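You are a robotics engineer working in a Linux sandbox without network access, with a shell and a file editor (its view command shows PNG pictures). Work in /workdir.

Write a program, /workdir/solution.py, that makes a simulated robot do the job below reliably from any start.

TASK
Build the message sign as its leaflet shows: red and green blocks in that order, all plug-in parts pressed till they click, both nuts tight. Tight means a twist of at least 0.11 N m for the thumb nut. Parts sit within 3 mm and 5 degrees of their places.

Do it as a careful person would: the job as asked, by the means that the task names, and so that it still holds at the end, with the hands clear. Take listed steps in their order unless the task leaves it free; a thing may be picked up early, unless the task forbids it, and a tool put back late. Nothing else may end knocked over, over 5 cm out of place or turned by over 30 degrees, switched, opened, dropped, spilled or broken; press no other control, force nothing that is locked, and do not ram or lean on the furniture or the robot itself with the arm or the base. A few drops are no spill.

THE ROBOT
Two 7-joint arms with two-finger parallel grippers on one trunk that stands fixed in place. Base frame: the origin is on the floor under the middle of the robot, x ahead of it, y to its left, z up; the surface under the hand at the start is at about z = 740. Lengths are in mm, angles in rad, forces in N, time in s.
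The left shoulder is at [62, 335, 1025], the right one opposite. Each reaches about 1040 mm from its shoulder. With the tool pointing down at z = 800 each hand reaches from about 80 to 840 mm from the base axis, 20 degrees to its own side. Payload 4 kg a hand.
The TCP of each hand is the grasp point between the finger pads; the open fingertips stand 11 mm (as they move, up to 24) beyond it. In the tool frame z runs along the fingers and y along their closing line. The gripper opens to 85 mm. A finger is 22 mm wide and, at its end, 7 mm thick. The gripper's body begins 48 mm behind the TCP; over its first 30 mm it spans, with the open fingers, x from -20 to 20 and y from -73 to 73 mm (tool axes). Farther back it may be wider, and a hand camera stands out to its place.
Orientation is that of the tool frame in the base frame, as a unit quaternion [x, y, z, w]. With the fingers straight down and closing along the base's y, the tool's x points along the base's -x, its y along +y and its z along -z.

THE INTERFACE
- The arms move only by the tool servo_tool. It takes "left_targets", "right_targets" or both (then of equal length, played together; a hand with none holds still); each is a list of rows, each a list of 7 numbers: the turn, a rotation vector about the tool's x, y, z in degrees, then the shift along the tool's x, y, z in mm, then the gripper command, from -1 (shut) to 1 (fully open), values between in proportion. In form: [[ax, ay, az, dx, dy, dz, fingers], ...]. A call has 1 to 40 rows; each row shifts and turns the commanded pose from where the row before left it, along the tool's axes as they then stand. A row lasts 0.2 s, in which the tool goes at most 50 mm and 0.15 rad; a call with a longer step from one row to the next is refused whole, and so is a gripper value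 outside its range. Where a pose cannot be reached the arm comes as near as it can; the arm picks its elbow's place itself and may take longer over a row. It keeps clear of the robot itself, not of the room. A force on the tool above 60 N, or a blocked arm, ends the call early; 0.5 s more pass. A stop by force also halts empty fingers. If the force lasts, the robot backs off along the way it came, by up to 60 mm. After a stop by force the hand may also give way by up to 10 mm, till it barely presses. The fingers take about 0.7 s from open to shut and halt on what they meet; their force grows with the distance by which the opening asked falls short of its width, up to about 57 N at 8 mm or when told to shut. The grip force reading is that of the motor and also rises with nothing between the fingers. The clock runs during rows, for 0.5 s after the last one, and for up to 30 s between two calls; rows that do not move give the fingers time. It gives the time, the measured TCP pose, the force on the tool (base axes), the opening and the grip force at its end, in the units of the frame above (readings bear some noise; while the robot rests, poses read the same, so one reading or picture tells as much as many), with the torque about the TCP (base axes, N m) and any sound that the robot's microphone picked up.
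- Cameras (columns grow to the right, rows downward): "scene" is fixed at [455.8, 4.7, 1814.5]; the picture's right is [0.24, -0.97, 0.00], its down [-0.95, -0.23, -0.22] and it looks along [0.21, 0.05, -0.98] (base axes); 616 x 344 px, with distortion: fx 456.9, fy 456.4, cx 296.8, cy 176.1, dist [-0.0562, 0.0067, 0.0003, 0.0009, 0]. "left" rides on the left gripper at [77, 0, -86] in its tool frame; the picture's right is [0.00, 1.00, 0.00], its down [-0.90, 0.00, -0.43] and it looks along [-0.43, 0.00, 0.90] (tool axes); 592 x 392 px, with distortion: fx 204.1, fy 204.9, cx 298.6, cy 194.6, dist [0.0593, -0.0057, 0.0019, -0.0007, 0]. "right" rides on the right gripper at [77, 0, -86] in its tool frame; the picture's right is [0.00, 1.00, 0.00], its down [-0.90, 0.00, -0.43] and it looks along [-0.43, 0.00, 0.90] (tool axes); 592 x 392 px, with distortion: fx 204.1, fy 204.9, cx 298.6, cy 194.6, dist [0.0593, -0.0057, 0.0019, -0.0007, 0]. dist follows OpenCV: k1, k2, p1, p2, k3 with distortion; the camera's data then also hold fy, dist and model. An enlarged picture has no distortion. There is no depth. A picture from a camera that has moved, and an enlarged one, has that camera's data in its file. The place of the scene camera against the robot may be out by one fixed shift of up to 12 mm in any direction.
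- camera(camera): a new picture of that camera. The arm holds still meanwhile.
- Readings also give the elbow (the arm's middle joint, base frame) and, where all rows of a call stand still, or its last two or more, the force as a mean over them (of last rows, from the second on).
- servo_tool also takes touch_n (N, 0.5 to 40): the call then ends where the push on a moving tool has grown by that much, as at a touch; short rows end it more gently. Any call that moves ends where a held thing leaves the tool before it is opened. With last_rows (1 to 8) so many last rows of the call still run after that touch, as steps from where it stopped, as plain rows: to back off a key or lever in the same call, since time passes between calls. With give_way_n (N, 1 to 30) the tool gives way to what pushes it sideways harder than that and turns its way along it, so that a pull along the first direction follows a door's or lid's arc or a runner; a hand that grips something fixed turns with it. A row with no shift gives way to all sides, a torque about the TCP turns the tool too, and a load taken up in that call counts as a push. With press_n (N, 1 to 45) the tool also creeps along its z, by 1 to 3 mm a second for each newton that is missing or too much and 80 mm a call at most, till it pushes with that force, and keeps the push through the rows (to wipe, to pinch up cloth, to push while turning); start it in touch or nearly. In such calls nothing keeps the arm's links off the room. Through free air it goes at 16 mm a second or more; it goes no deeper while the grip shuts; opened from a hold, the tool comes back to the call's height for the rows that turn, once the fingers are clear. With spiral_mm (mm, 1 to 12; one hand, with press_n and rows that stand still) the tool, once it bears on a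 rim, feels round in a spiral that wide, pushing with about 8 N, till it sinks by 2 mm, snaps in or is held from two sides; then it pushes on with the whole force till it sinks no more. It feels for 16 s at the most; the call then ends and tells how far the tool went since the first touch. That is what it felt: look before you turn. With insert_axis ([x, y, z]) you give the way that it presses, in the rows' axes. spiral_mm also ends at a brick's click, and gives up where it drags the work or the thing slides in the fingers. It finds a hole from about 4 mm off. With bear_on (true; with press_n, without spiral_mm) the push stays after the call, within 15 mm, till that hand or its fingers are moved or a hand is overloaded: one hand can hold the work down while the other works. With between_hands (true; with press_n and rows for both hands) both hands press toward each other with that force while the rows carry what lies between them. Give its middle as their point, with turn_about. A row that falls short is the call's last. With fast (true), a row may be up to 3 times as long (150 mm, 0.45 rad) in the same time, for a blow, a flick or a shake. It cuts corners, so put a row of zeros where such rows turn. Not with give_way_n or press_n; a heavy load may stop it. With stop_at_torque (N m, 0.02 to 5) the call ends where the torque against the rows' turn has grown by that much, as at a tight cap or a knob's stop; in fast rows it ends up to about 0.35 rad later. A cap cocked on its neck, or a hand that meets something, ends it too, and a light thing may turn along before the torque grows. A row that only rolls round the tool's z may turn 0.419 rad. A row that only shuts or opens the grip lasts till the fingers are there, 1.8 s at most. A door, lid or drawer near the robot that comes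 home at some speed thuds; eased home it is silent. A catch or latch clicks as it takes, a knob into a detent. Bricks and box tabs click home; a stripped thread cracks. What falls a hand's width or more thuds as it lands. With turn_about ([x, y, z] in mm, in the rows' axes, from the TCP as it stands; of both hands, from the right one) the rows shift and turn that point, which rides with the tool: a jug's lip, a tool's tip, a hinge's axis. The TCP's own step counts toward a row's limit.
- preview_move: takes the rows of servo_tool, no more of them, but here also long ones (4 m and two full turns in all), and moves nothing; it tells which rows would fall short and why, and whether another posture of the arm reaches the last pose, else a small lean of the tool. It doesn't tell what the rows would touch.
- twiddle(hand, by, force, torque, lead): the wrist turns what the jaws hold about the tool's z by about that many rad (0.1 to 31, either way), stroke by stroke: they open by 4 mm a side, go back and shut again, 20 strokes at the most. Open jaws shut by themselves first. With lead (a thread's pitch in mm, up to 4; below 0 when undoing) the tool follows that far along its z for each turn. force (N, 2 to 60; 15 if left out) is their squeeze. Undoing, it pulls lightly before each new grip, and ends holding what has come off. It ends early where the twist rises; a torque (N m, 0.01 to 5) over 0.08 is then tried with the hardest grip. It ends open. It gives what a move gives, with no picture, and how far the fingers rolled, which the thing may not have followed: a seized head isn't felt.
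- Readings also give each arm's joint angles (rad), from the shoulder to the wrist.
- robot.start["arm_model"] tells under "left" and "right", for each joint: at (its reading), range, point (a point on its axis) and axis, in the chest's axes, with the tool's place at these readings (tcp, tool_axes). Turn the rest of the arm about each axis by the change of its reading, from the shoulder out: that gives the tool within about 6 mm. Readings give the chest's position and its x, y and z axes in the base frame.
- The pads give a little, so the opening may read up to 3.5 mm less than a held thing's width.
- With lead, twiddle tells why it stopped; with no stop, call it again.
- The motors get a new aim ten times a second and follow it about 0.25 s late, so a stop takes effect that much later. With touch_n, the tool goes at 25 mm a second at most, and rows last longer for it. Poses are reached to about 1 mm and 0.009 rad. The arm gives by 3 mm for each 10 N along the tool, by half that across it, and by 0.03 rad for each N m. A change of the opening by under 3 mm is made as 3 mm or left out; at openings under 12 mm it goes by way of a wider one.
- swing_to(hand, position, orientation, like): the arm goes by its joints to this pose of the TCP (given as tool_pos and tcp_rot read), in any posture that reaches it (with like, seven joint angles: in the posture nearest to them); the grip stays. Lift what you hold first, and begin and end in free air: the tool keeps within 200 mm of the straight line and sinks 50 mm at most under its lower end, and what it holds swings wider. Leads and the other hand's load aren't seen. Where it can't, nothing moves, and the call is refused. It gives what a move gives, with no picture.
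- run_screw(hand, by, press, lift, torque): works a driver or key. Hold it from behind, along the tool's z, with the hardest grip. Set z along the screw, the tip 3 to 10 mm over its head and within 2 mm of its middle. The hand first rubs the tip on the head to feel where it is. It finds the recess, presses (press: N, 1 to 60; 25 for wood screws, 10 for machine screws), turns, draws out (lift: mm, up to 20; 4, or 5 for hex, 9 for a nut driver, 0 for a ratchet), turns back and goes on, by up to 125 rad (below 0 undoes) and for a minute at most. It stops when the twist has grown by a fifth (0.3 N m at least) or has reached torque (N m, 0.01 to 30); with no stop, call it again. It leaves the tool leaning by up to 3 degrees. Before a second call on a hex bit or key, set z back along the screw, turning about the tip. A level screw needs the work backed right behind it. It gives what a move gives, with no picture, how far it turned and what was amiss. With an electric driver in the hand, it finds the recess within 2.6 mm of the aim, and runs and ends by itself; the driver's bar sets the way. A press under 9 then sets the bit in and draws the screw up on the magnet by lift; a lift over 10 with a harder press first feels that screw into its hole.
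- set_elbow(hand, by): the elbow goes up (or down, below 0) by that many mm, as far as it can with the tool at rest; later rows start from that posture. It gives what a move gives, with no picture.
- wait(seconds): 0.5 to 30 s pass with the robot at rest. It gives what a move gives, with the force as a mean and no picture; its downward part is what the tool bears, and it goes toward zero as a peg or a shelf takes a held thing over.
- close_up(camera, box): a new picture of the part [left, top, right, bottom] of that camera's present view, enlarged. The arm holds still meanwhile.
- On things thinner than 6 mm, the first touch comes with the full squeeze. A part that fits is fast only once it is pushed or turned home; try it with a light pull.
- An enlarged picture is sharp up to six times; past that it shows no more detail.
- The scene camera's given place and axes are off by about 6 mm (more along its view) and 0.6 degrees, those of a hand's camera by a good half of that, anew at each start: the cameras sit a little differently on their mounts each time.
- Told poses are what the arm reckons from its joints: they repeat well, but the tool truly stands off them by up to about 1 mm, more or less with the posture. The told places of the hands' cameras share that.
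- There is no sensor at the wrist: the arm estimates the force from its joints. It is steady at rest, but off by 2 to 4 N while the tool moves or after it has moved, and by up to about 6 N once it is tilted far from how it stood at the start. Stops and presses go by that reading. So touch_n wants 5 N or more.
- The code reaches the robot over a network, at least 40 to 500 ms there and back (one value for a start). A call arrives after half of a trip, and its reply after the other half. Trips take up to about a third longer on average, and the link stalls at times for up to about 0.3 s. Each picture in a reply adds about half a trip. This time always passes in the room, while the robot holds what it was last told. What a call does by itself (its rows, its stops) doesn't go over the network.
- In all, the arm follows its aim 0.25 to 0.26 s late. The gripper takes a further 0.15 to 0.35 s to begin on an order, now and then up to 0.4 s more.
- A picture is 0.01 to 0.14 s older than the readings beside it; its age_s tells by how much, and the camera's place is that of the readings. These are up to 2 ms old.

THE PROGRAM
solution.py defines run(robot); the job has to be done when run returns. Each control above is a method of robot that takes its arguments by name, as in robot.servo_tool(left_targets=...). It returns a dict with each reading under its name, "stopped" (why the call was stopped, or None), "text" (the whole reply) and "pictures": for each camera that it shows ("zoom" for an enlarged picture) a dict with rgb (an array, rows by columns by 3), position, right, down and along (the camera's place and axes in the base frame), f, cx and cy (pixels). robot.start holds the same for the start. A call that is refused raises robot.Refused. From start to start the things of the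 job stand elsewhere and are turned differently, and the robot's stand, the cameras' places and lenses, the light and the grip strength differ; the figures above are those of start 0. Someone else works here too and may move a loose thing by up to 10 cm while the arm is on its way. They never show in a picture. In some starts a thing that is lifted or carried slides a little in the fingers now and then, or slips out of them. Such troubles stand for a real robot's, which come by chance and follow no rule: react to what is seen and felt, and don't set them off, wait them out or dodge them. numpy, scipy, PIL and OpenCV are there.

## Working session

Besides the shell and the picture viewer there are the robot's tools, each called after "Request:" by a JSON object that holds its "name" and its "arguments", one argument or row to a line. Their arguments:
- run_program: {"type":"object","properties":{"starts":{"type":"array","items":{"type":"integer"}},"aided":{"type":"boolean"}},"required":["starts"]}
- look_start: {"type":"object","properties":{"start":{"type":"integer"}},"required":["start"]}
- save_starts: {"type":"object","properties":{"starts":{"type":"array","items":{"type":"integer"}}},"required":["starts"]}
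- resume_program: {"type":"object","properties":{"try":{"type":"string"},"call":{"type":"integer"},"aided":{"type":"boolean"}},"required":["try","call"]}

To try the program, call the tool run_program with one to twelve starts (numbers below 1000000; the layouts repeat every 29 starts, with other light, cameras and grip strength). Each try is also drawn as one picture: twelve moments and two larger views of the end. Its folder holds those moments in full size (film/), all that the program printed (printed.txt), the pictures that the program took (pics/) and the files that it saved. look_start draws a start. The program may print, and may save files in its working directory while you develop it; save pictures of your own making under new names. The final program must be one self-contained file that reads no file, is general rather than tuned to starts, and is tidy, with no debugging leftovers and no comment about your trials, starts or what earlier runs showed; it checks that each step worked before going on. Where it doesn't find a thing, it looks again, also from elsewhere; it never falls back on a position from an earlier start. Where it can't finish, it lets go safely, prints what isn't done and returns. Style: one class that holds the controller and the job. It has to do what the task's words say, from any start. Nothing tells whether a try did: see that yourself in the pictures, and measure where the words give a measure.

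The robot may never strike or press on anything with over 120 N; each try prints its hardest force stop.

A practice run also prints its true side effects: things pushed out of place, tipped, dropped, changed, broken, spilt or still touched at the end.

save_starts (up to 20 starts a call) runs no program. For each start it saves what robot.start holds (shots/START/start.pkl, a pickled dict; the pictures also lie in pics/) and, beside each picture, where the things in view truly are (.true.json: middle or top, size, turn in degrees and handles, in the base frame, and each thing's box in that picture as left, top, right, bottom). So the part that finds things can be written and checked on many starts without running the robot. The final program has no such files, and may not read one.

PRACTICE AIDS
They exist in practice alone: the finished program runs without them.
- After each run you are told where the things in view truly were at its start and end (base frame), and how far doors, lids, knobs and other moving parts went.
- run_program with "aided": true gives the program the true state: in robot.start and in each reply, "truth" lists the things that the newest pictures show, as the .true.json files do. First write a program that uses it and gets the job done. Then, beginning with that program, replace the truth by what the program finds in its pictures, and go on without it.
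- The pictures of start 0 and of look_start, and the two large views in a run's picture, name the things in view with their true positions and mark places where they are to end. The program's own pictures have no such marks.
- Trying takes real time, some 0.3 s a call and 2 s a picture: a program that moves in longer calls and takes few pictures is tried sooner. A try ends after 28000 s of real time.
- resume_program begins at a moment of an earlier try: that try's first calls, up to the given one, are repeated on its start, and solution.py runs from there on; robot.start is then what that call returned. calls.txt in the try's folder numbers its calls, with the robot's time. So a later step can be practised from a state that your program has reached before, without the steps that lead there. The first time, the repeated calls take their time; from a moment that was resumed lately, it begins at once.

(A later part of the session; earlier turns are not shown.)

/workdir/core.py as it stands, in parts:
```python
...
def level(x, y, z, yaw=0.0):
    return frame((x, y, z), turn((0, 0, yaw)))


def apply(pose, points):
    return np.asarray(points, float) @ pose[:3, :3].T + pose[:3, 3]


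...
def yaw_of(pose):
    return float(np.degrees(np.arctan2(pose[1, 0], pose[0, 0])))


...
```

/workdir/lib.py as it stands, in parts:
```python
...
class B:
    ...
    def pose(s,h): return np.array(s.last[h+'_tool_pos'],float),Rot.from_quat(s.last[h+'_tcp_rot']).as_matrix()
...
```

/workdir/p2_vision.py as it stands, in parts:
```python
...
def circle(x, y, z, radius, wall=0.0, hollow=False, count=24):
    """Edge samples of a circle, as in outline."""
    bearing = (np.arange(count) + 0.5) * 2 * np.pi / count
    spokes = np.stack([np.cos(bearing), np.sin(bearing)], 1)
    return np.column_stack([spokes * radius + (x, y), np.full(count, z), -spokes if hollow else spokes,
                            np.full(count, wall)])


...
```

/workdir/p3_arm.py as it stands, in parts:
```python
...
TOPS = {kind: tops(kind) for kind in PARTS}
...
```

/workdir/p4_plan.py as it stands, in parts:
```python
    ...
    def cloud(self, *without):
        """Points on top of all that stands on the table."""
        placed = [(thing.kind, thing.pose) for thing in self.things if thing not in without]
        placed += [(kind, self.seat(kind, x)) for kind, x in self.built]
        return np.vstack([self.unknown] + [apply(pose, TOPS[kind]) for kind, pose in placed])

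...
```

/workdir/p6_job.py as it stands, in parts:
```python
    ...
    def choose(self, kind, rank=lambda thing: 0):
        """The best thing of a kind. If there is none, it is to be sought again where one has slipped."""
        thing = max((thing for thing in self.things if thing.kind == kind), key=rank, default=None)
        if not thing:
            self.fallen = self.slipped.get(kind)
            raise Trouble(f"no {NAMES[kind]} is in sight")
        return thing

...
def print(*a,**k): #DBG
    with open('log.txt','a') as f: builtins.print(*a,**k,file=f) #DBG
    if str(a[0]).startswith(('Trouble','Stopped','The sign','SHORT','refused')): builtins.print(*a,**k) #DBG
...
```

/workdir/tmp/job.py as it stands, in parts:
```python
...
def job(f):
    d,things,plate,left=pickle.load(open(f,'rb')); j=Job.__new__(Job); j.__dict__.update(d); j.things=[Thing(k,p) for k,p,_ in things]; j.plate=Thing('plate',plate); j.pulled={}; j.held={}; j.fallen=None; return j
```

```bash
cd /workdir && cat p5_see.py
```

```text
    # Looking

    def scan(self):
        """Views of the whole table from above; each scan is taken from a little elsewhere."""
        x, y = ((625, 0), (570, -60), (610, 50))[self.surveys % 3]
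        self.surveys += 1
        views = []
        for hand, yaw, places in (("right", 90, (-450, -280, -110, 20)), ("left", -90, (380, 210, 40))):
            for place in places:
                self.travel(hand, tool_pose((x, place + y, 1000), yaw, leaning(0, 8)))
                views.append(dict(self.shoot(hand, box=(0.12, 0, 0.88, 0.77)), hand=hand))
        return views

    def take_stock(self, views, wanted):
        """Lists the wanted parts that the views show, and notes what else stands on the table."""
        views = [dict(view, pose=view["told"] @ self.fix[view["hand"]]) for view in views]
        maps = table_maps(views)
        things = [thing for thing in self.things if thing.kind == "rest" and self.built]
        taken = footprint("plate", self.sign, 4) if self.built else np.zeros(GRID.shape[:2], bool)
        if self.fallen in self.things and self.fallen.kind in SMALL:
            things.append(self.fallen)
            taken |= footprint(self.fallen.kind, self.fallen.pose, 8)
        for kind in ("surround", "plate", "board", "bezel", "window"):
            pose = find_long(kind, views, taken) if kind in wanted else None
            if pose is not None:
                things.append(Thing(kind, pose))
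                taken |= footprint(kind, pose, 4)
                if not self.built:
                    self.homes[kind] = pose
                    things += [Thing("rest", shifted(pose, -14 * UP))] if PARTS[kind]["lies"] else []
        for kind in SMALL:
            likeness = maps[kind] * ~taken
            for place in self.doubtful:
                likeness[np.linalg.norm(GRID[..., :2] - place, axis=2) < 25] *= 0.5
            count = (wanted.count(kind) or kind == "holder") - sum(thing.kind == kind for thing in things)
            for place, _ in zip(peaks(likeness), range(count)):
                pose = level(*place, TABLE)
                if PARTS[kind]["period"]:
                    above = min(views, key=lambda view: np.linalg.norm(view["pose"][:2, 3] - place))
                    pose = search(OUTLINES[kind], [above], pose, (14, 14), range(0, 180, 6), 1.0)[0]
                things.append(Thing(kind, pose))
                taken |= np.linalg.norm(GRID[..., :2] - place, axis=2) < SMALL[kind][0] + 4
        known = morph(taken, cv2.MORPH_DILATE, 11)
        for thing in things:
            known |= footprint(thing.kind, thing.pose, 14)
        self.things, self.unknown = things, unknown_things(maps, known)
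        self.plate = next((thing for thing in things if thing.kind == "plate"), self.plate)
        print('stock',[(t.kind,*t.pose[:2,3].round().astype(int).tolist(),round(yaw_of(t.pose))) for t in things]) #DBG
        return maps

    def read_leaflet(self, maps):
        """The order of the blocks, read from the leaflet that stands behind the parts."""
        back = self.unknown[self.unknown[:, 2] > TABLE + 15]
        paper = back[at_cells(maps["paper"], back) > 0.5]
        middle = np.median(paper[:, 1]) if len(paper) else 0.0
        foot = back[np.abs(back[:, 1] - middle) < 120, 0].min(initial=1000)
        for aside, span in ((-50, 340), (60, 300), (-140, 280), (0, 420)):
            hand = "left" if middle + aside > 0 else "right"
            point = np.array((foot + 40, middle + aside, TABLE + 45))
            self.travel(hand, self.viewpoint(hand, point, span, 180, 8, leaning(0, 55)))
            view = self.shoot(hand, box=(0.18, 0, 0.82, 0.62))
            order = read_strip(view, view["f"] / span)
            if order:
                return order
        raise Trouble("the leaflet could not be read")

    def is_free(self, hand, pose, cloud):
        surveyed = GRID[0, 0, 1] + 75 < pose[1, 3] < GRID[0, -1, 1] - 75
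        return surveyed and self.reaches(hand, pose) and clearance(cloud, pose, hand_boxes(85)) > 15

    def calibration_poses(self, hand, block):
        """Poses that show a block from all sides, leaning more where they are out of reach."""
        top, cloud, poses = block.pose[:3, 3] + 14 * UP, self.cloud(), []
        ahead = self.outward(hand, top)
        for roll, span, tilt, lean in CALIBRATION:
            options = [self.viewpoint(hand, top, span, 180 + ahead + roll, tilt, leaning(ahead, lean + more))
                       for more in (0, 8, 16, 24)]
            poses += [pose for pose in options if self.is_free(hand, pose, cloud)][:1]
        return poses

    def calibration_cost(self, hand, block):
        """Low for a block that can be seen from many sides and lies at a middling reach."""
        slack = self.slack(hand, block.pose @ grasp_of(block.kind))
        return abs(slack - 170) / 500 - len(self.calibration_poses(hand, block))

    def calibrate(self, hand, block):
        """Finds how the camera sits on its hand from views of one block from all sides."""
        part, views, marks, guess = PARTS[block.kind], [], [], block.pose
        dots = around((0, 0, 14), 17)
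        for pose in self.calibration_poses(hand, block):
            self.travel(hand, pose)
            view = self.shoot(hand, around(guess[:3, 3] + 14 * UP, 38))
            rough, _ = search(part, [view], guess, (18, 18), np.arange(0, 90, 3), 0.5)
            rough = level(*rough[:3, 3], yaw_of(guess) + wrap(yaw_of(rough) - yaw_of(guess), 90))
            pose, agree = fit(part, [view], rough, (3, 3, 3, 2, 2, 3), spans=(1.0, 0.6, 0.4))
            if agree > 0.7:
                guess = guess if views else level(*pose[:2, 3], TABLE, yaw_of(pose))
                views.append(view)
                marks.append(project(view, apply(pose, dots)))
        if len(views) < 6:
            print('calib few',len(views)) #DBG
            return False

        def misses(x):
            fix, place = frame(x[:3], turn(x[3:6])), level(x[6], x[7], TABLE, x[8])
            return np.concatenate([(project(dict(view, pose=view["told"] @ fix), apply(place, dots)) - mark).ravel()
                                   * distance(view["told"], place) / view["f"]
                                   for view, mark in zip(views, marks)] + [x[:3] / 30, x[3:6] / 4])

        best = least_squares(misses, [0] * 6 + [*guess[:2, 3], yaw_of(guess)], loss="soft_l1", f_scale=0.3)
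        print('calib',hand,len(views),best.x.round(2),np.abs(best.fun).max().round(2),best.fun.std().round(2)) #DBG
        if np.percentile(np.abs(best.fun), 90) > 0.8:
            return False
        self.fix[hand] = frame(best.x[:3], turn(best.x[3:6]))
        return True

    def viewpoints(self, kind, pose, span, best_slant):
        """Free poses from which a part shows well, each from another side and if possible all of one hand. A block
        is seen across a corner."""
        top, cloud, options = pose[:3, 3] + PARTS[kind]["size"][2] * UP, self.cloud(), []
        block = kind in BLOCKS
        for hand in HANDS:
            ahead = self.outward(hand, top)
            for lean, roll, tilt in product((0, 15, 30, 45), range(-120, 121, 15), (15, 34) if block else (15,)):
                tool = self.viewpoint(hand, top, span, 180 + ahead + roll, tilt, leaning(ahead, lean))
                eye = (tool @ self.mount[hand])[:3, 3] - top
                side = np.degrees(np.arctan2(eye[1], eye[0]))
                slant = np.degrees(np.arccos(eye[2] / np.linalg.norm(eye)))
                cost = abs(slant - best_slant) + lean / 8 + abs(roll) / 30 + distance(tool, self.aim[hand]) / 60
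                if block:
                    cost += abs(wrap(side - yaw_of(pose) - 45, 90))
                if is_long(kind):
                    cost += abs(wrap(180 + ahead + roll - yaw_of(pose) - 90, 180)) / 2
                if self.is_free(hand, tool, cloud):
                    options.append((cost, side, hand, tool))
        options.sort(key=lambda option: option[0])
        used = []
        for _, side, hand, tool in sorted(options, key=lambda option: option[2] != options[0][2]):
            if len(used) < 3 and all(abs(wrap(side - other)) > 50 for other in used):
                used.append(side)
                yield hand, tool

    def inspect(self, thing):
        """Looks closely at a part where it was last seen, and corrects its pose."""
        kind, span = thing.kind, 270 if is_long(thing.kind) else 185
        for hand, tool in self.viewpoints(kind, thing.pose, span, 36 if kind in BLOCKS else 12):
            self.travel(hand, tool, 85)
            view = self.shoot(hand, apply(thing.pose, corners(kind, 32)))
            pose, shows = locate(kind, view, thing.pose, 24, 6 if is_long(kind) else PARTS[kind]["period"] / 2)
            if shows > PARTS[kind].get("shows", SHOWS):
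                thing.pose = pose
                if kind == "board" and locate(kind, view, pose @ spin(180), 3, 0)[1] > shows + 0.03:
                    thing.pose = pose @ spin(180)
                if kind not in BLOCKS:
                    return
                labelled = by_label(view, pose)
                if labelled is not None:
                    thing.pose = labelled
                    return
        self.doubtful.append(thing.pose[:2, 3])
        self.fallen = thing
        raise Trouble(f"the {NAMES[kind]} is not where it was seen")

    def find_fallen(self, kind, spot):
        """Looks from three sides for a part that has fallen near a spot, with what could be mistaken for it
        blanked out. Returns it as it lies, or None."""
        spot, views = level(*spot[:2, 3], TABLE, yaw_of(spot)), []
        known = [(built, self.seat(built, x)) for built, x in self.built]
        known += [(thing.kind, thing.pose) for thing in self.things
                  if thing.kind == kind or is_long(kind) and is_long(thing.kind) and thing.kind != "rest"]
        for hand, tool in self.viewpoints(kind, spot, 320 if is_long(kind) else 270, 22):
            self.travel(hand, tool, 85)
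            views.append(self.shoot(hand, apply(spot, corners(kind, STRAY))))
            views[-1]["boxes"] += [body(*thing, 1.5) for thing in known]
        if len(views) < 2:
            return None
        posture, pose, shows = identify(kind, views, spot, [pose for other, pose in known if other == kind])
        print('  FALLEN',posture,round(shows,2),pose[:3,3].round(1),round(yaw_of(pose),1),(pose[2,:2]*57.3).round(1),'spot',spot[:2,3].round()) #DBG
        if lies_level(posture, pose, 0):
            pose = level(*pose[:2, 3], TABLE, yaw_of(pose))
        enough = 0.67 if is_long(kind) or kind in BLOCKS else 0.55
        return Thing(posture, pose) if shows > enough + 0.08 * (posture in BLOCKS) else None

    def sign_model(self):
        """The edges that the sign shows as it now stands."""
        kinds = [kind for kind, _ in self.built]
        top = next((kind for kind in ("bezel", "surround", "board") if kind in kinds), "plate")
        part = PARTS[top]
        edges = edges_in((1, 0, -1), panel(24)) if top == "surround" else part["edges"]
        edges = edges + part["seat"] * np.eye(9)[2]
        for kind, x in self.built:
            if top == "board" and not is_long(kind):
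                own = PARTS[kind]["edges"][::7] + (x, 0, PARTS[kind]["seat"], *[0] * 6)
                edges = np.vstack([edges[np.abs(edges[:, 0] - x) > PARTS[kind]["size"][0] / 2], own])
        return dict(part, edges=edges, size=(*part["size"][:2], part["seat"] + part["size"][2]))

    def refit_sign(self, view):
        """Corrects the sign's pose from a view, and tells whether it was there."""
        boxes = [body(kind, shifted(self.seat(kind, x), -UP)) for kind, x in self.built if not is_long(kind)]
        guess, views = level(*self.sign[:2, 3], TABLE, yaw_of(self.sign)), [dict(view, boxes=view["boxes"] + boxes)]
        near = fit(self.sign_model(), views, guess, (2, 2, 0.3, 0.1, 0.1, 0.3))
        far = fit(self.sign_model(), views, guess, (5, 5, 0.3, 0.1, 0.1, 1), spans=(5, 2.5, 1, 0.5))
        sign, agree = far if far[1] > near[1] + 0.1 else near
        print('  sign',round(agree,2),sign[:3,3].round(2),round(yaw_of(sign),2)) #DBG
        if agree > 0.5:
            self.sign = sign
        return agree > 0.5

    def find_sign(self, hand):
        """Looks for the sign all round the place where it was."""
        kind = next((kind for kind in ("bezel", "surround") if (kind, 0) in self.built), "plate")
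        outer = dict(PARTS[kind], edges=PARTS[kind]["edges"][:len(panel(0))])
        last = level(*self.sign[:2, 3], TABLE, yaw_of(self.sign))
        for aside in (0, 60, -60):
            spot = self.viewpoint(hand, last[:3, 3] + (0, aside, 0), 330, 180, 0, leaning(0, 15))
            self.travel(hand, self.raised(hand, spot, 0))
            view = self.shoot(hand, apply(last, corners("plate", 130)))
            pose, shows = locate(kind, view, shifted(last, UP * PARTS[kind]["seat"]), 115, 20, outer)
            self.sign = level(*pose[:2, 3], TABLE, yaw_of(pose))
            if shows > 0.3 and self.refit_sign(view):
                return
        self.sign = last
        raise Trouble("the sign is not where it was")

    def note_hold(self, hand):
        """Measures how a part sits in the fingers while it still lies on the table, where its height is known."""
        kind, guess = self.held[hand].kind, self.measured(hand) @ self.hold[hand]
        view = self.shoot(hand, apply(guess, corners(kind, 12)))
        guess = view["tool"] @ self.hold[hand]
        doubt = (1.5, 0.5, 0.1, 0.2, 0.2, 0.5 if PARTS[kind]["period"] else 0.01)
        pose, agree = fit(PARTS[kind], [view], guess, doubt)
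        ch=np.linalg.inv(guess) @ pose; print('  taken',round(agree,2),ch[:3,3].round(2),turn_of(ch[:3,:3]).round(2)) #DBG
        if agree > 0.4:
            self.hold[hand] = np.linalg.inv(view["tool"]) @ pose
        self.taken = self.hold[hand]

    def note_slide(self, hand, also=np.empty((0, 3))):
        """Measures how far the part has slid in the fingers. Returns the view, which also takes in some points, or
        None if the part is no longer held straight."""
        kind = self.held[hand].kind
        part, pose = PARTS[kind], self.measured(hand) @ self.hold[hand]
        view = self.shoot(hand, np.vstack([apply(pose, corners(kind, 12)), also]))
        doubt = (1, 0.5, 1, 0.5, 1, 0.4) if is_long(kind) else (0.2, 0.3, 2, 0.5, 0.7, 0.5 if part["period"] else 0.01)
        guess = view["tool"] @ self.taken
        fits = [(slid, *fit(part, [view], shifted(guess, -slid * UP), doubt)) for slid in (0, 3, 6, 9)]
        _, pose, agree = max(fits, key=lambda found: found[2] - found[0] / 100)
        ch=np.linalg.inv(guess) @ pose; print('  held',round(agree,2),ch[:3,3].round(2),turn_of(ch[:3,:3]).round(2),[round(f[2],2) for f in fits]) #DBG
        if agree < (0.75 if kind in BLOCKS else 0.4):
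            return None
        self.hold[hand] = np.linalg.inv(view["tool"]) @ pose
        return dict(view, boxes=view["boxes"] + [body(kind, pose)])

    def sight(self, hand, x):
        """Measures in one picture how the part is held and where the sign stands. Tells whether that was there."""
        kind = self.held[hand].kind
        view = self.note_slide(hand, apply(self.sign, corners("plate", 8) if is_long(kind) else around((x, 0, 18), 60)))
        if not view:
            raise Trouble(f"the {NAMES[kind]} has shifted in the fingers")
        found = self.refit_sign(view)
        if found and kind == "nut":
            self.sign = shifted(self.sign, stud_offset(view, self.seat(kind, x)[:3, 3]))
        return found

    def check(self, hand, kind, x, turned):
        """Makes sure in a picture that a part sits in its place. A long part lies level at the height of its seat
        only with both studs through it, and so it also shows where the sign now stands."""
        farther, yaw, lean = (80, 180, 15) if is_long(kind) else (0, yaw_and_lean(self.aim[hand])[0], 0)
        for attempt, (span, tilt) in enumerate(((170, 25), (200, 10), (150, 32))):
            if attempt and not is_long(kind):
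                self.find_sign(hand)
            seat = self.seat(kind, x)
            spot = self.viewpoint(hand, seat[:3, 3], span + farther, yaw, tilt, leaning(0, lean))
            self.travel(hand, self.raised(hand, spot, 0), 85)
            view = self.shoot(hand, apply(seat, corners(kind, 30)))
            if attempt and is_long(kind):
                seat = locate(kind, view, seat, 14, 5)[0]
            pose, agree = fit(PARTS[kind], [view], seat, (2, 2, 2, 1, 1, 2), spans=(3, 2, 1, 0.5))
            miss = np.linalg.inv(seat) @ pose
            if is_long(kind):
                along = PARTS[kind]["edges"][:, 0]
                agree = min(agreement(PARTS[kind], [view], pose, end * along > 125) for end in (-1, 1))
            print('  CHECK',kind,round(agree,2),miss[:3,3].round(2),turn_of(miss[:3,:3]).round(2)) #DBG
            if agree > 0.5 and np.linalg.norm(miss[:3, 3]) < 3:
                if is_long(kind):
                    self.sign = level(*pose[:2, 3], TABLE, yaw_of(pose))
                return
        if is_long(kind):
            self.fallen = Thing(kind, self.seat(kind, x, turned - self.grasp.yaw))
        raise Trouble(f"the {NAMES[kind]} does not show in its place")
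```

```bash
cd /workdir && cat p1_geom.py
```

```text
"""Builds the message sign with a two-armed robot.

The hand cameras survey the table, read the order of the blocks from the leaflet and are calibrated on a block. Each
part is then looked at closely, taken up, lined up with its seat in a picture that shows both, and fitted by feel.
Plug-in parts are pressed till they click, nuts are turned till the twist has risen, and the rest is checked in a
picture. After any trouble the table is surveyed again, and a part that has fallen is first laid the right way up.

Poses are 4 x 4 matrices in the base frame; lengths are in mm, angles in degrees and forces in N.
"""
from collections import namedtuple
from itertools import product

import cv2
import numpy as np
from scipy.ndimage import gaussian_filter1d
from scipy.optimize import least_squares
from scipy.spatial import cKDTree
from scipy.spatial.transform import Rotation

HANDS = ("left", "right")
DOWN = np.diag([-1.0, 1.0, -1.0])
UP = np.array([0.0, 0.0, 1.0])
TABLE = 740.0


# Geometry

def turn(vector):
    return Rotation.from_rotvec(np.radians(np.asarray(vector, float))).as_matrix()


def turn_of(matrix):
    return np.degrees(Rotation.from_matrix(matrix).as_rotvec())


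def frame(position, axes=np.eye(3)):
    pose = np.eye(4)
    pose[:3, :3], pose[:3, 3] = axes, position
    return pose


def level(x, y, z, yaw=0.0):
    return frame((x, y, z), turn((0, 0, yaw)))


def spin(yaw):
    return level(0, 0, 0, yaw)


def apply(pose, points):
    return np.asarray(points, float) @ pose[:3, :3].T + pose[:3, 3]


def shifted(pose, by):
    return frame(pose[:3, 3] + by, pose[:3, :3])


def distance(first, second):
    return float(np.linalg.norm(first[:3, 3] - second[:3, 3]))


def angle(first, second):
    return float(np.linalg.norm(turn_of(first[:3, :3].T @ second[:3, :3])))


def leaning(heading, by):
    """The lean that makes the fingers point toward a heading, by so many degrees."""
    return by * np.array([np.sin(np.radians(heading)), -np.cos(np.radians(heading))])


def yaw_of(pose):
    return float(np.degrees(np.arctan2(pose[1, 0], pose[0, 0])))


def wrap(degrees, period=360.0):
    return (degrees + period / 2) % period - period / 2


def tool_pose(position, yaw, lean=(0.0, 0.0)):
    return frame(position, turn((lean[0], lean[1], 0)) @ turn((0, 0, yaw)) @ DOWN)


def yaw_and_lean(pose):
    """The inverse of tool_pose: the tool's turn about the vertical, and how it leans from pointing down."""
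    back = -pose[:3, 2]
    axis = np.cross(UP, back)
    lean = axis * np.degrees(np.arctan2(np.linalg.norm(axis), back[2])) / max(np.linalg.norm(axis), 1e-12)
    return yaw_of(turn(-lean) @ pose[:3, :3] @ DOWN), lean[:2]


def lean_of(pose):
    return float(np.linalg.norm(yaw_and_lean(pose)[1]))


def tip_depth(opening):
    """How far the fingertips stand beyond the TCP."""
    return -32.85 + np.sqrt(57.15 ** 2 - (opening / 2 - 6.5) ** 2)


def project(view, points):
    """The pixels at which a view shows points in the room."""
    seen = (np.asarray(points, float) - view["pose"][:3, 3]) @ view["pose"][:3, :3]
    depth = np.maximum(seen[..., 2], 1e-3)
    x, y = seen[..., 0] / depth, seen[..., 1] / depth
    if view.get("dist") is not None:
        k1, k2, p1, p2, k3 = view["dist"]
        r2 = np.minimum(x * x + y * y, 6.0)
        gain = 1 + r2 * (k1 + r2 * (k2 + r2 * k3))
        x, y = (x * gain + 2 * p1 * x * y + p2 * (r2 + 2 * x * x),
                y * gain + p1 * (r2 + 2 * y * y) + 2 * p2 * x * y)
    return np.stack([view["cx"] + view["f"] * x, view["cy"] + view.get("fy", view["f"]) * y], -1)


def told_pose(picture):
    u, _, v = np.linalg.svd(np.stack([picture["right"], picture["down"], picture["along"]], 1))
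    return frame(picture["position"], u @ v)


def hand_boxes(opening):
    """Boxes that cover the gripper in its tool frame, each as a middle and half sizes; the camera's is last."""
    tip = tip_depth(opening)
    fingers = [box for side in (-1, 1) for box in (((0, side * (opening / 2 + 4), tip - 19), (11, 4, 19)),
                                                   ((0, side * (opening / 2 + 15), tip - 48), (14, 16, 18)))]
    return fingers + [((0, 0, -63), (20, 73, 15)), ((0, 0, -190), (45, 45, 112)), ((75, 0, -105), (25, 40, 22))]


def notes(text): return [l[:150] for l in text.split('\n') if not l.startswith(('left','right','chest','clock'))] #DBG
```

```bash
cd /workdir && cat tmp/job.py; ls runs/078_start150; tail -30 runs/078_start150/log.txt | cut -c1-260; tail -12 runs/078_start150/solution.py | cut -c1-300
```

```text
import sys,pickle,builtins,glob,os
src=open('/workdir/solution.py').read()
exec(src); print=builtins.print
np.set_printoptions(suppress=True,precision=2,linewidth=170)
def job(f):
    d,things,plate,left=pickle.load(open(f,'rb')); j=Job.__new__(Job); j.__dict__.update(d); j.things=[Thing(k,p) for k,p,_ in things]; j.plate=Thing('plate',plate); j.pulled={}; j.held={}; j.fallen=None; return j
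calls.txt
film.png
log.txt
printed.txt
solution.py
state_0.pkl
state_108.pkl
state_144.pkl
state_180.pkl
state_216.pkl
state_252.pkl
state_36.pkl
state_72.pkl
  postures [('window', 0.87, [510.0, 91.0, 740.0])]
  FALLEN window 0.87 [509.7  90.7 740.1] 90.8 [0. 0.] spot [506.  94.]
Trouble: the window could not be taken where it lay.
  postures [('window', 0.88, [510.0, 91.0, 740.0])]
  postures [('window', 0.88, [510.0, 91.0, 740.0])]
  FALLEN window 0.88 [509.5  91.  740. ] 90.8 [-0.  0.] spot [510.  91.]
Trouble: the window could not be taken where it lay.
  postures [('window', 0.83, [509.0, 91.0, 740.0])]
  postures [('window', 0.83, [509.0, 91.0, 740.0])]
  FALLEN window 0.83 [509.4  90.6 740.1] 90.8 [-0.  0.] spot [510.  91.]
Trouble: the window could not be taken where it lay.
stock [('rest', 444, 246, 90), ('rest', 732, -136, 93), ('rest', 719, 249, 86), ('bezel', 732, -131, 93), ('window', 509, 89, 92), ('nut', 640, -294, 0), ('nut', 582, -136, 0), ('holder', 639, -217, 0)]
== step window 0 t 3088 call 216
Trouble: the window does not lie as it should.
  postures [('window', 0.87, [510.0, 91.0, 740.0])]
  postures [('window', 0.87, [510.0, 91.0, 740.0])]
  FALLEN window 0.87 [509.8  90.6 740.1] 90.9 [-0.  0.] spot [509.  89.]
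Trouble: the window could not be taken where it lay.
  postures [('window', 0.81, [509.0, 91.0, 740.0])]
  postures [('window', 0.81, [509.0, 91.0, 740.0])]
  FALLEN window 0.81 [509.5  90.8 740. ] 90.9 [-0.  0.] spot [510.  91.]
Trouble: the window could not be taken where it lay.
  postures [('window', 0.9, [509.0, 91.0, 740.0])]
  postures [('window', 0.9, [509.0, 91.0, 740.0])]
  FALLEN window 0.9 [509.4  90.8 740.1] 90.7 [0. 0.] spot [509.  91.]
Trouble: the window could not be taken where it lay.
stock [('rest', 444, 246, 90), ('rest', 732, -136, 93), ('rest', 719, 249, 86), ('bezel', 732, -134, 93), ('window', 506, 94, 92), ('nut', 640, -296, 0), ('nut', 582, -138, 0), ('holder', 640, -218, 0)]
== step window 0 t 3231 call 252
Trouble: the window does not lie as it should.
Stopped. Not fitted: window, bezel, thumb nut, thumb nut.
    if RESUME: return resume(robot) #DBG
    Job(robot).run()
RESUME=None;TEST=[] #DBG
def resume(robot): #DBG
    import pickle,base64; d,things,plate,left=pickle.loads(base64.b64decode(RESUME)); j=Job.__new__(Job); j.__dict__.update(d); j.robot=robot; j.now=robot.start; j.held={}; j.pulled={}; j.slipped={}; j.fallen=None; j.borrowed=None; j.pulled_for=None #DBG
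    j.things=[Thing(k,p) for k,p,_ in things]; j.pulled={t:q[2] for t,q in zip(j.things,things) if q[2]}; j.plate=next((t for t in j.things if t.kind=='plate'),Thing('plate',plate)) #DBG
    j.mounts=d.get('mounts') or {h:[[m[:3,3],turn_of(m[:3,:3])]]*99 for h,m in j.mount.items()}; j.steps=j.built+left[:STEPS]; j.prepare=lambda: None; j.run() #DBG
RESUME='gASVYgcAAAAAAAAofZQojAVoZWFyZJRYBgMAAGNsb2NrOiAyMjYwLjUKbGVmdF90b29sX3BvczogWzU3MC4yLCAtMTguNiwgMTAwMC4yXQpsZWZ0X3RjcF9yb3Q6IFswLjcwNiwgMC43MDUsIDAuMDUsIDAuMDVdCmxlZnRfZnRfZm9yY2U6IFstMC41LCAtMS4zLCAwLjNdCmxlZnRfdG9ycXVlOiBbMC4wMywgLTAuMTYsIC0wLjA1XQpsZWZ0X2Zpbmdlcl9nYXA6IDg0LjgKbGVmdF9ncmFz
_r=Job.run
def r(self):
    w=self.choose('window'); self.things=[t for t in self.things if t.kind!='rest' or distance(t.pose,w.pose)>20]; _r(self)
Job.run=r
```

```bash
cd /workdir && sed -n 1,150p p2_vision.py
```

```text
def level_grid(low, high, z, cell):
    x, y = np.meshgrid(np.arange(low[0], high[0], cell), np.arange(low[1], high[1], cell), indexing="ij")
    return np.dstack([x, y, np.full_like(x, z)])


def around(point, half):
    return np.asarray(point, float) + [[half * i, half * j, 0] for i in (-1, 1) for j in (-1, 1)]


# The parts

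def outline(x, y, z, length, width, wall=0.0, hollow=False, steps=(1.0, 3.0)):
    """Edge samples of a rectangle: point, normal away from the material, height of the wall below."""
    rows = []
    for axis, (across, along) in enumerate(((length, width), (width, length))):
        spread = np.linspace(-along / 2 + 0.8, along / 2 - 0.8, int(along / steps[axis]))
        for side in (-1, 1):
            edge = np.zeros((len(spread), 6))
            edge[:, axis], edge[:, 1 - axis] = side * across / 2, spread
            edge[:, 3 + axis] = -side if hollow else side
            rows.append(edge + (x, y, z, 0, 0, wall))
    return np.vstack(rows)


def circle(x, y, z, radius, wall=0.0, hollow=False, count=24):
    """Edge samples of a circle, as in outline."""
    bearing = (np.arange(count) + 0.5) * 2 * np.pi / count
    spokes = np.stack([np.cos(bearing), np.sin(bearing)], 1)
    return np.column_stack([spokes * radius + (x, y), np.full(count, z), -spokes if hollow else spokes,
                            np.full(count, wall)])


def edges_in(mix, *groups):
    """Edge samples together with the mix of red, green and blue in which their material is the brighter side."""
    rows = np.vstack(groups)
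    return np.column_stack([rows, np.tile(mix, (len(rows), 1))])


def drum(radius, length):
    """Edge samples of a drum that lies along x."""
    edges = outline(0, 0, radius, length, 2 * radius, steps=(0.7, 0.7))
    rise = np.sqrt(radius ** 2 - edges[:, 1] ** 2)
    return edges + np.outer(rise, (0, 0, 1, 0, 0, 2))


def pins(length):
    """Edge samples of the two golden rows of pins of a part that lies on its back."""
    return edges_in((1, 0, -1), *(outline(x, 0, 14, 2.5, length, 5, steps=(0.6, 1)) for x in (-12.9, 12.9)))


def panel(height):
    """Edge samples of the outside of a layer of the sign."""
    return outline(0, 0, height, 344, 58, height)


def stud_holes(z):
    return [circle(x, 0, z, 2.95, hollow=True, count=32) for x in (-STUD, STUD)]


def grasp_at(x, z, width, lean):
    """The tool with its fingertips at a place and its camera on the +x side, toward which the fingers lean."""
    axes = turn((0, -lean, 0)) @ turn((0, 0, 180)) @ DOWN
    return frame(np.array([x, 0, z]) - axes[:, 2] * tip_depth(width), axes)


def tipping(size, period, edges, turns, tips, lean, pivot, by):
    """A part that lies the wrong way up. Taken at one of some turns, with the fingertips at a place and the camera
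    leaning low, it is tipped by so many degrees onto a pivot, from which it settles on its next side."""
    tool = grasp_at(*tips, size[1], -lean)
    return dict(size=size, width=size[1], tips=max(3, size[2] - 18), lies=0, period=period, edges=edges,
                ways=[(yaw, tool, size[1]) for yaw in turns],
                tipped=frame((0, 0, 0), turn((0, -by, 0))) @ frame((-pivot[0], 0, -pivot[1])))


BLOCKS = ("red", "green")
PLUG_IN = (*BLOCKS, "buzzer", "card")
STUD, STUD_TOP = 158.0, 48.0
SLOTS = 38.6 * (2.5 - np.arange(6))
END_SLOT = 131.8
RAIL = 105.0
DOTS = [circle(4.673 * (i - 3.5), 4.673 * (j - 3.5), 14, 1.93, count=8) for i in range(8) for j in range(8)]

# A part's frame has its origin in the middle of its underside, and the jaws close along its y.
# width: between the jaws; tips: height of the fingertips on it; rough: both of these for only moving it;
# lies, seat: height of its underside on the table and in the sign; period: the turn after which it looks the same
# from above (0: any); clear, entered: the heights over its seat above which it touches nothing, and below which it
# has found its opening; floor: the level of colour below which its edges are ignored; shows: the least match.
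BLOCK = dict(size=(38, 38, 14), width=38, tips=3.5, lies=0, seat=15, period=90, clear=11, entered=2.8, floor=0)
OVERTURNED_BLOCK = tipping((38, 38, 14), 180,
                           np.vstack([pins(20), edges_in((0.5, 0, 0.5), outline(0, 0, 9, 38, 38, steps=(1, 1)))]),
                           range(0, 360, 90), (-5, 9), 45, (-19, 9), 108)
TOPPLED_BLOCK = tipping((14, 38, 38), 180, edges_in((0.5, 0, 0.5), outline(0, 0, 38, 9, 38, steps=(0.8, 0.5))),
                        (0, 180), (-3, 20), 30, (-6, 0), 72)
PARTS = {
    "plate": dict(size=(344, 58, 8), width=58, tips=2, lies=0, seat=0, period=180,
                  edges=edges_in((0, -0.55, 1), outline(0, 0, 8, 344, 58))),
    "board": dict(size=(332, 44, 8), width=44, tips=-2.5, lies=14, seat=12, period=360, clear=42, entered=3.5,
                  rough=(36, 3),
                  edges=edges_in((1, 0, 0), outline(0, 0, 8, 286, 36), circle(END_SLOT, 0, 6.9, 3.2, hollow=True),
                                 *[outline(x, y, 6.9, 12.4 if x == -END_SLOT else 20.4, 2.9, hollow=True)
                                   for x in (*SLOTS, -END_SLOT) for y in (-12.9, 12.9)])),
    "surround": dict(size=(344, 58, 24), width=58, tips=6, lies=0, seat=8, period=180, clear=36, entered=3.5,
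                     edges=edges_in((1, 0, -1), panel(24), *stud_holes(24),
                                    outline(0, 0, 24, 292, 50, 24, True, (99, 3)))),
    "window": dict(size=(344, 58, 3), width=58, tips=-3, lies=14, seat=32, period=180, clear=22, entered=6.5,
                   edges=edges_in((0.7, -1.6, 0.25), outline(0, 0, 3, 344, 58), *stud_holes(3))),
    "bezel": dict(size=(344, 58, 5), width=58, tips=-2, lies=14, seat=35, period=180, clear=19, entered=5.5,
                  edges=edges_in((0.25, -1, 0.25), panel(5), outline(0, 0, 5, 220, 39.2, 5, True, (99, 3)))),
    "rest": dict(size=(220, 72, 14), lies=0, period=180,
                 edges=edges_in((1, 0, 0), outline(0, 0, 3, 200, 72, steps=(99, 3)),
                                *[outline(x, 0, 14, 10, 72, 11, steps=(1, 1)) for x in (-RAIL, RAIL)])),
    "holder": dict(size=(30, 30, 10), width=30, tips=2.5, lies=0, period=90,
                   edges=edges_in((1, 0, 0), outline(0, 0, 10, 30, 30, steps=(1, 1)),
                                  circle(0, 0, 10, 4, hollow=True))),
    "red": dict(BLOCK, edges=edges_in((1, -1, 0), *DOTS)),
    "green": dict(BLOCK, edges=edges_in((-1, 1, 0), *DOTS)),
    "card": dict(size=(20, 38, 14), width=21.6, tips=7.7, lies=0, seat=15, period=180, clear=11, entered=6.5,
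                 rough=(38, 3.5),
                 edges=np.vstack([edges_in((-0.5, -0.5, 1), outline(0, 0, 6.6, 20, 38, 1.6, steps=(1, 1))),
                                  edges_in((1, 0, 0), outline(0, 0, 14, 15.4, 21.6, steps=(1, 1)))])),
    "buzzer": dict(size=(18, 18, 15), width=18, tips=6.5, lies=0, seat=15, period=0, clear=11, entered=3.6, shows=0.65,
                   edges=edges_in((0, -1, 0), circle(0, 0, 14.5, 8.95, 9.5, count=48),
                                  circle(0, 0, 15, 1.5, hollow=True, count=32))),
    "nut": dict(size=(22, 22, 15), width=21.5, tips=4, lies=0, seat=40, period=0, clear=14, entered=6,
                edges=edges_in((1, 0, -1), circle(0, 0, 14.3, 10.6, 14, count=64))),
    "overturned red": OVERTURNED_BLOCK,
    "overturned green": OVERTURNED_BLOCK,
    "toppled red": TOPPLED_BLOCK,
    "toppled green": TOPPLED_BLOCK,
    "overturned card": tipping((38, 20, 14), 180,
                               np.vstack([edges_in((-0.5, -0.5, 1), outline(0, 0, 9, 38, 20, 1.6, steps=(1, 1))),
                                          pins(12)]),
                               (0, 180), (-5, 9), 45, (-19, 9), 108),
    "overturned buzzer": tipping((18, 18, 15), 0,
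                                 np.vstack([edges_in((0, -1, 0), circle(0, 0, 9.5, 8.95, 9.5, count=48)),
                                            edges_in((1, 0, -1), circle(0, 0, 15, 2.9, count=32))]),
                                 range(0, 360, 30), (-2, 6.3), 30, (-9, 0), 72),
    "toppled buzzer": tipping((20, 18, 18), 360,
                              edges_in((0.6, -1, 0), drum(9, 9.5), outline(-7.5, 0, 9, 5.5, 6, steps=(0.7, 0.4))),
                              [0], (-1, 9), 40, (-10.25, 0), 90),
    "overturned nut": tipping((22, 21.5, 15), 0,
                              edges_in((1, 0, -1), circle(0, 0, 14.3, 10.6, 14, count=64),
                                       circle(0, 0, 15, 2.7, hollow=True)),
                              range(0, 360, 30), (-2, 7), 30, (-11, 0), 72),
    "toppled nut": tipping((15, 21.5, 22), 180, edges_in((1, 0, -1), drum(10.7, 15)), [0], (0, 9), 30, (-7.5, 0), 72),
}
NAMES = {"plate": "back plate", "board": "driver board", "red": "red block", "green": "green block",
         "buzzer": "buzzer", "card": "controller card", "surround": "surround", "window": "window", "bezel": "bezel",
         "nut": "thumb nut", "holder": "buzzer holder"}
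NAMES.update({posture: NAMES[posture.split()[-1]] for posture in PARTS if " " in posture})
```

```bash
cd /workdir && sed -n 150,402p p2_vision.py
```

```text
NAMES.update({posture: NAMES[posture.split()[-1]] for posture in PARTS if " " in posture})


# Finding parts in pictures

SHOWS = 0.45  # the least match at which a part counts as seen
STRAY = 115  # mm that a part may come to lie from where its fall was noticed
CELL = 2.0
GRID = level_grid((300, -720), (1060, 620), TABLE + 12, CELL)
MAT = np.float32([105, 145, 108])
GROUNDS = ("mat", "paper", "dark")
# Seen from above, each small part fills the first radius and is clear of the second.
SMALL = {"red": (19, 29), "green": (19, 29), "card": (19, 24), "buzzer": (9, 14), "nut": (11, 16), "holder": (15, 23)}
# From afar a block shows only its outline.
OUTLINES = {"card": PARTS["card"], "holder": PARTS["holder"],
            "red": dict(BLOCK, edges=edges_in((1, -1, 0), outline(0, 0, 14, 37, 37, steps=(1, 1)))),
            "green": dict(BLOCK, edges=edges_in((-1, 1, -1), outline(0, 0, 14, 37, 37, steps=(1, 1))))}


def sample(view, image, points):
    """Values of an image of this view at points in the room, and whether they are in the picture."""
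    pixels = project(view, points).astype(np.float32)
    inside = np.all((pixels > 1.5) & (pixels < np.array(image.shape[1::-1]) - 2.5), -1)
    values = cv2.remap(image, pixels[..., 0], pixels[..., 1], cv2.INTER_CUBIC, borderMode=cv2.BORDER_REPLICATE)
    return values, inside


def hidden(view, points):
    """Which points lie behind one of the boxes that stand in this view."""
    covered = np.zeros(np.shape(points)[:-1], bool)
    for pose, half in view.get("boxes", ()):
        back = np.linalg.inv(pose)
        eye = apply(back, view["pose"][:3, 3])
        ray = apply(back, points) - eye + 1e-9
        first, second = (-np.asarray(half) - eye) / ray, (np.asarray(half) - eye) / ray
        enter, leave = np.minimum(first, second).max(-1), np.maximum(first, second).min(-1)
        covered |= (enter < np.minimum(leave, 1)) & (leave > 0)
    return covered


def silhouette(view, edges, pose):
    """The part's edge samples as this view sees them: a wall that faces the camera ends at its foot."""
    normals = edges[:, 3:5] @ pose[:3, :2].T
    facing = np.sum(normals * (view["pose"][:3, 3] - apply(pose, edges[:, :3])), 1) > 0
    return edges[:, :3] - np.outer(facing * edges[:, 5], UP), normals


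def slopes(view, mix, floor, grid, blur):
    """Directions of the steps in a mix of colours on a level grid of points, each of about unit length."""
    values, inside = sample(view, np.float32(np.maximum(view["rgb"] @ mix, floor)), grid)
    values = cv2.GaussianBlur(values, (0, 0), blur)
    slope = np.dstack(np.gradient(values)) * blur * 2.5
    seen = cv2.erode((inside & ~hidden(view, grid)).astype(np.uint8), np.ones((5, 5), np.uint8))
    return slope / (np.linalg.norm(slope, axis=2, keepdims=True) + 8) * seen[..., None], seen


def search(part, views, guess, reach, yaws, cell, allowed=None, tilts=((0, 0),)):
    """The pose near a guess at which the part's edges best match the views, and how well (up to 1). The part is
    tried with each tilt about the middle of its top."""
    top = guess[2, 3] + part["size"][2]
    radius = int(np.hypot(*part["size"][:2]) / 2 / cell * 1.15 + 12 / cell)
    margin = np.asarray(reach) + radius * cell
    grid = level_grid(guess[:2, 3] - margin, guess[:2, 3] + margin, top, cell)
    mix = part["edges"][0, 6:]
    edges = part["edges"][np.all(part["edges"][:, 6:] == mix, 1)]
    fields = [slopes(view, mix, part.get("floor", -np.inf), grid, 1.3) for view in views]
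    count = sum(seen for _, seen in fields).astype(np.float32)
    field = (sum(slope for slope, _ in fields) / np.maximum(count, 1)[..., None]).astype(np.float32)
    field = np.dstack([field, np.minimum(count, 1)])
    places = grid[radius:-radius, radius:-radius]
    best, free = (-1.0, guess), allowed is None or allowed(places)
    for yaw, tilt in product(yaws, tilts):
        pose = level(*guess[:2, 3], top, yaw) @ frame((0, 0, 0), turn((*tilt, 0))) @ frame((0, 0, -part["size"][2]))
        local, normals = silhouette(views[0], edges, pose)
        points = apply(pose, local if len(views) == 1 else edges[:, :3])
        if len(views) == 1:
            rays = points - views[0]["pose"][:3, 3]
            points = points + rays * (top - points[:, 2:]) / rays[:, 2:]
            normals = np.cross(rays, np.cross(pose[:3, 2], normals))[:, :2] * np.sign(-rays @ pose[:3, 2:3])
            normals /= np.linalg.norm(normals, axis=1, keepdims=True)
        cells = np.clip(np.round((points[:, :2] - guess[:2, 3]) / cell).astype(int) + radius, 0, 2 * radius)
        kernel = np.zeros((2 * radius + 1, 2 * radius + 1, 3), np.float32)
        np.add.at(kernel, tuple(cells.T), np.column_stack([-normals[:, :2], np.ones(len(cells))]) / len(cells))
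        along, across, seen = (cv2.matchTemplate(field[..., k], kernel[..., k], cv2.TM_CCORR) for k in range(3))
        score = np.where(free, (along + across) / np.maximum(seen, 0.8 * seen.max() + 1e-6), -1)
        peak = np.unravel_index(np.argmax(score), score.shape)
        if score[peak] > best[0]:
            best = (float(score[peak]), shifted(pose, (*(places[peak][:2] - guess[:2, 3]), 0)))
    return best[1], best[0]


def edge_hits(view, part, pose, span):
    """Looks across each visible edge sample for the step of colour nearest to it."""
    local, normals = silhouette(view, part["edges"], pose)
    points = apply(pose, local)
    pixel = np.linalg.norm(points - view["pose"][:3, 3], axis=1).mean() / view["f"]
    pace = pixel / 3
    offsets = np.arange(-int((span + 3 * pixel) / pace), int((span + 3 * pixel) / pace) + 1) * pace
    colours, inside = sample(view, np.float32(view["rgb"]), points[:, None] + offsets[:, None] * normals[:, None])
    values = np.maximum(np.einsum("ijk,ik->ij", colours, part["edges"][:, 6:]), part.get("floor", -np.inf))
    visible = inside[:, np.abs(offsets) <= span].all(1) & ~hidden(view, points)
    drop = -gaussian_filter1d(values, 2.5, axis=1, order=1) * 8
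    crest = (drop >= np.roll(drop, 1, 1)) & (drop > np.roll(drop, -1, 1)) & (np.abs(offsets) <= span + pixel / 2)
    merit = np.where(crest, drop, 0) * np.exp(-0.5 * (offsets / (span + pixel)) ** 2)
    peak = np.clip(np.argmax(merit, 1), 1, len(offsets) - 2)
    before, at, after = (drop[np.arange(len(peak)), peak + k] for k in (-1, 0, 1))
    found = visible & (merit.max(1) > 4)
    offset = offsets[peak] + pace * np.clip((before - after) / np.minimum(2 * (before - 2 * at + after), -1e-6), -1, 1)
    hits = points + offset[:, None] * normals
    planes = np.cross(hits - view["pose"][:3, 3], np.cross(pose[:3, 2], normals))
    planes /= np.linalg.norm(planes, axis=1, keepdims=True)
    rows = np.column_stack([local, hits, planes, np.sum(planes * normals, 1), at / (at + 15), np.full(len(at), pixel)])
    return rows[found], int(visible.sum())


def fit(part, views, guess, doubt, spans=(2.0, 1.0, 0.5)):
    """Fits the part's pose to the edges in the views. Doubt is that of the guess, in the part's axes (mm,
    degrees). Returns the pose and the share of visible edges that agree."""
    pose, spread, agree = guess, 0.0, 0.0
    prior = np.diag(1 / np.r_[doubt, 0.1] ** 2)
    for span in spans:
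        found = [edge_hits(view, part, pose, span) for view in views]
        rows, visible = np.vstack([rows for rows, _ in found]), sum(count for _, count in found)
        if len(rows) < 12:
            return guess, 0.0
        local, hits, planes, (lean, strength, pixel) = rows[:, :3], rows[:, 3:6], rows[:, 6:9], rows[:, 9:].T
        for scale in np.geomspace(span, max(span / 4, 0.12), 6):
            miss = np.sum(planes * (apply(pose, local) - hits), 1) + spread * lean
            own = planes @ pose[:3, :3]
            slope = np.column_stack([own, np.radians(np.cross(local, own)), lean])
            weight = strength / (1 + (miss / scale) ** 2) ** 2 / pixel ** 2
            change = np.linalg.inv(guess) @ pose
            normal = slope.T @ (weight[:, None] * slope) + prior
            step = -np.linalg.solve(normal, slope.T @ (weight * miss)
                                    + prior @ np.r_[change[:3, 3], turn_of(change[:3, :3]), spread])
            pose, spread = pose @ frame(step[:3], turn(step[3:6])), spread + step[6]
        agree = np.sum(np.abs(miss) < 0.15 + 0.6 * pixel) / visible
    return pose, float(agree)


def is_long(kind):
    return PARTS[kind]["size"][0] > 100


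def corners(kind, margin=0.0):
    length, width, height = PARTS[kind]["size"]
    return np.array([(i * (length / 2 + margin), j * (width / 2 + margin), z)
                     for i in (-1, 1) for j in (-1, 1) for z in (0, height)])


def body(kind, pose, margin=0.0):
    """The box that a part fills."""
    half = np.array(PARTS[kind]["size"]) / 2
    return pose @ frame((0, 0, half[2])), half + margin


def grasp_of(kind):
    """The tool in a part's frame. A long part is held near enough to one end for the camera to see it."""
    return grasp_at(70.0 * is_long(kind), PARTS[kind]["tips"], PARTS[kind]["width"], 0)


def rough_grasps(kind, pose):
    """Ways to take a part from wherever it lies: its turn, the tool on it and the width to hold. What leans on
    something else may also be taken off its middle, and a block by its upper half."""
    part = PARTS[kind]
    width, tips = part.get("rough", (part["width"], part["tips"]))
    if is_long(kind):
        return [(yaw, grasp_at(x, max(tips, table), width, 0), width) for yaw in (0, 180) for x in (0, 35, 70, -35, -70)
                for table in [TABLE - 1 - apply(pose @ spin(yaw), (x, 0, 0))[2] + (width / 2 + 12) * abs(pose[2, 1])]
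                if table < part["size"][2] - 2]
    holds = [*product([0], [tips], (0, 15, 25, 35, 45, 55)), (-6, tips, 0), (6, tips, 0)]
    if not lies_level(kind, pose, 0):
        depths = (tips, 7.5) if kind in BLOCKS else (tips,)
        holds += product(np.array((-1, 0, 1)) * part["size"][0] / 5, depths, range(-45, 46, 15))
    return [(yaw, grasp_at(x, max(z, 1.5 + 11 * np.sin(np.radians(abs(lean)))), across, lean), across)
            for yaw in range(0, 360, {0: 30, 360: 180}.get(part["period"], 90)) for x, z, lean in holds
            for across in [part["size"][0] if yaw % 180 else width]]


def lies_level(kind, pose, height):
    """Whether a part's underside is at this height over the table."""
    return np.abs(apply(pose, corners(kind))[::2, 2] - TABLE - height).max() < 2.5


def agreement(part, views, pose, chosen):
    """The share of some of a part's edges that the views show where a pose has them."""
    doubt = (0.3, 0.2, 0.1, 0.01, 0.01, 0.01)
    return fit(dict(part, edges=part["edges"][chosen]), views, pose, doubt, spans=(1.0,))[1]


def locate(kind, view, guess, reach, swing, part=None):
    """A part that lies level within reach (mm) and swing (degrees) of a guess: its pose and how well it shows.
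    The sides of a long part match wherever it lies along them, so its ends have to show too."""
    part = part or PARTS[kind]
    cell, pace = (1.0, 0.5) if is_long(kind) else (0.5, 3.0)
    yaws = yaw_of(guess) + pace * np.arange(-(swing // pace), swing // pace + 1) if part["period"] else [yaw_of(guess)]
    rough, score = search(part, [view], guess, (reach, reach), yaws, cell)
    pose, agree = fit(part, [view], rough, (2, 2, 0.4, 0.1, 0.1, 2 if part["period"] else 0.01),
                      spans=(2 * cell, cell * 1.2, 0.5))
    if is_long(kind):
        agree = min(agree, 1.6 * agreement(part, [view], pose, np.abs(part["edges"][:, 3]) > 0.7))
    print('  locate',kind,round(score,2),round(agree,2),pose[:3,3].round(1),round(yaw_of(pose),2)) #DBG
    return level(*pose[:2, 3], guess[2, 3], yaw_of(pose)), min(score, agree)


def locate_fallen(kind, views, guess, allowed, askew):
    """A part that has strayed from a guess, lying level or perhaps askew and on other things: its pose and how well
    it shows. Each match in one view is tried at several depths against all views, and counts less if it shows in
    one alone. A tie goes to the usual way of lying."""
    part, found = PARTS[kind], []
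    if is_long(kind):
        cell, yaws = 1.5, yaw_of(guess) + np.arange(-40, 41)
        layers = [(8, [(0, 0), (-10, 0), (10, 0), (0, -3), (0, 3)]), (30, [(0, 0)]),
                  (18, [*product((-36, -20, 0, 20, 36), (-6, 0, 6))])]
    else:
        cell, pace = 0.8, max(5, part["period"] / 30)
        yaws = yaw_of(guess) + np.arange(-part["period"] / 2, part["period"] / 2 + 0.1, pace)
        layers = [(5, [leaning(heading, by) for heading in range(0, 360, 30) for by in (18, 33, 48)]),
                  (18, [(0, 0)]), (38, [(0, 0)])]
    spans = (3 * cell, 2 * cell, 0.6)

    def match(view, height, tilts):
        return search(part, [view], level(*guess[:2, 3], TABLE + height), (STRAY, STRAY), yaws, cell, allowed, tilts)[0]

    for view in views:
        for height in {0, part["lies"]}:
            pose, agree = fit(part, views, match(view, height, [(0, 0)]), (3, 3, 0.4, 0.1, 0.1, 3), spans)
            found.append((pose, agree + 0.05))
        for rough in (match(view, *layer) for layer in layers if askew):
            ray = rough[:3, 3] - view["pose"][:3, 3]
            found += [fit(part, views, shifted(rough, ray * depth / ray[2]), (3, 3, 3, 6, 6, 3), spans)
                      for depth in range(-12, 13, 4)]

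    def merit(pose, agree):
        seen = sum(edge_hits(view, part, pose, 0.6)[1] for view in views) / len(part["edges"])
        middle = part["size"][2] / 2
        return agree * min(seen / 1.6, 1) - (apply(pose, middle * UP)[2] < TABLE + middle - 2.5)

    return max(((pose, merit(pose, agree)) for pose, agree in found), key=lambda match: match[1])


def stud_offset(view, foot):
    """How far a stud, bright against the bezel, stands from the place expected for its foot; zero if unclear."""
    middle = foot + 3.2 * UP
    grid = level_grid(middle[:2] - 9, middle[:2] + 9.1, middle[2], 0.2)
    light = np.uint8(np.clip(sample(view, np.float32(view["rgb"].mean(2)), grid)[0], 0, 255))
    bright = morph(morph(light > 1.25 * cv2.medianBlur(light, 61) + 4, cv2.MORPH_OPEN, 3), cv2.MORPH_CLOSE, 7)
    labels = cv2.connectedComponents(np.uint8(bright))[1]
    blob = bright & (labels == labels[len(labels) // 2, len(labels) // 2])
    print('  stud',blob.sum()*.04,(grid[blob].mean(0) - middle).round(2) if blob.any() else None) #DBG
    if not 22 < blob.sum() * 0.2 ** 2 < 45:
        return np.zeros(3)
    return grid[blob].mean(0) - middle
```

```bash
cd /workdir && cat > tmp/sl1.py <<'EOF'
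exec(open('tmp/job.py').read())
j=job('runs/078_start150/state_36.pkl')
print([(t.kind,t.pose[:3,3].round(),round(yaw_of(t.pose))) for t in j.things], j.sign[:3,3], yaw_of(j.sign), j.homes['window'][:3,3], yaw_of(j.homes['window']))
import matplotlib
EOF
./px tmp/sl1.py 2>&1 | tail -5; cat > tmp/sl2.py <<'EOF'
exec(open('tmp/job.py').read())
j=job('runs/078_start150/state_36.pkl')
w=j.choose('window'); w.pose=level(509.4,90.8,740,90.8)
c=j.cloud(w)
im=np.full((700,1300,3),255,np.uint8)
for p in c:
    cv2.circle(im,(int(650-p[1]),int(1000-p[0])),1,(0,int(min(255,(p[2]-740)*5)),0),-1)
for p in apply(w.pose,TOPS['window']): cv2.circle(im,(int(650-p[1]),int(1000-p[0])),1,(0,0,255),-1)
cv2.imwrite('tmp/m.png',im)
EOF
./px tmp/sl2.py
```

```text
[('rest', array([444., 246., 740.]), 90), ('rest', array([ 732., -136.,  740.]), 93), ('rest', array([719., 249., 740.]), 86), ('bezel', array([ 732., -134.,  754.]), 93), ('window', array([506.,  94., 754.]), 92), ('nut', array([ 640., -296.,  740.]), 0), ('nut', array([ 582., -136.,  740.]), 0), ('holder', array([ 639., -217.,  740.]), 0)] [568.79  78.65 740.  ] 91.13894641609299 [720.78 249.56 754.  ] 86.2967918994933
Traceback (most recent call last):
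  File "/workdir/tmp/sl1.py", line 4, in <module>
    import matplotlib
ModuleNotFoundError: No module named 'matplotlib'
```

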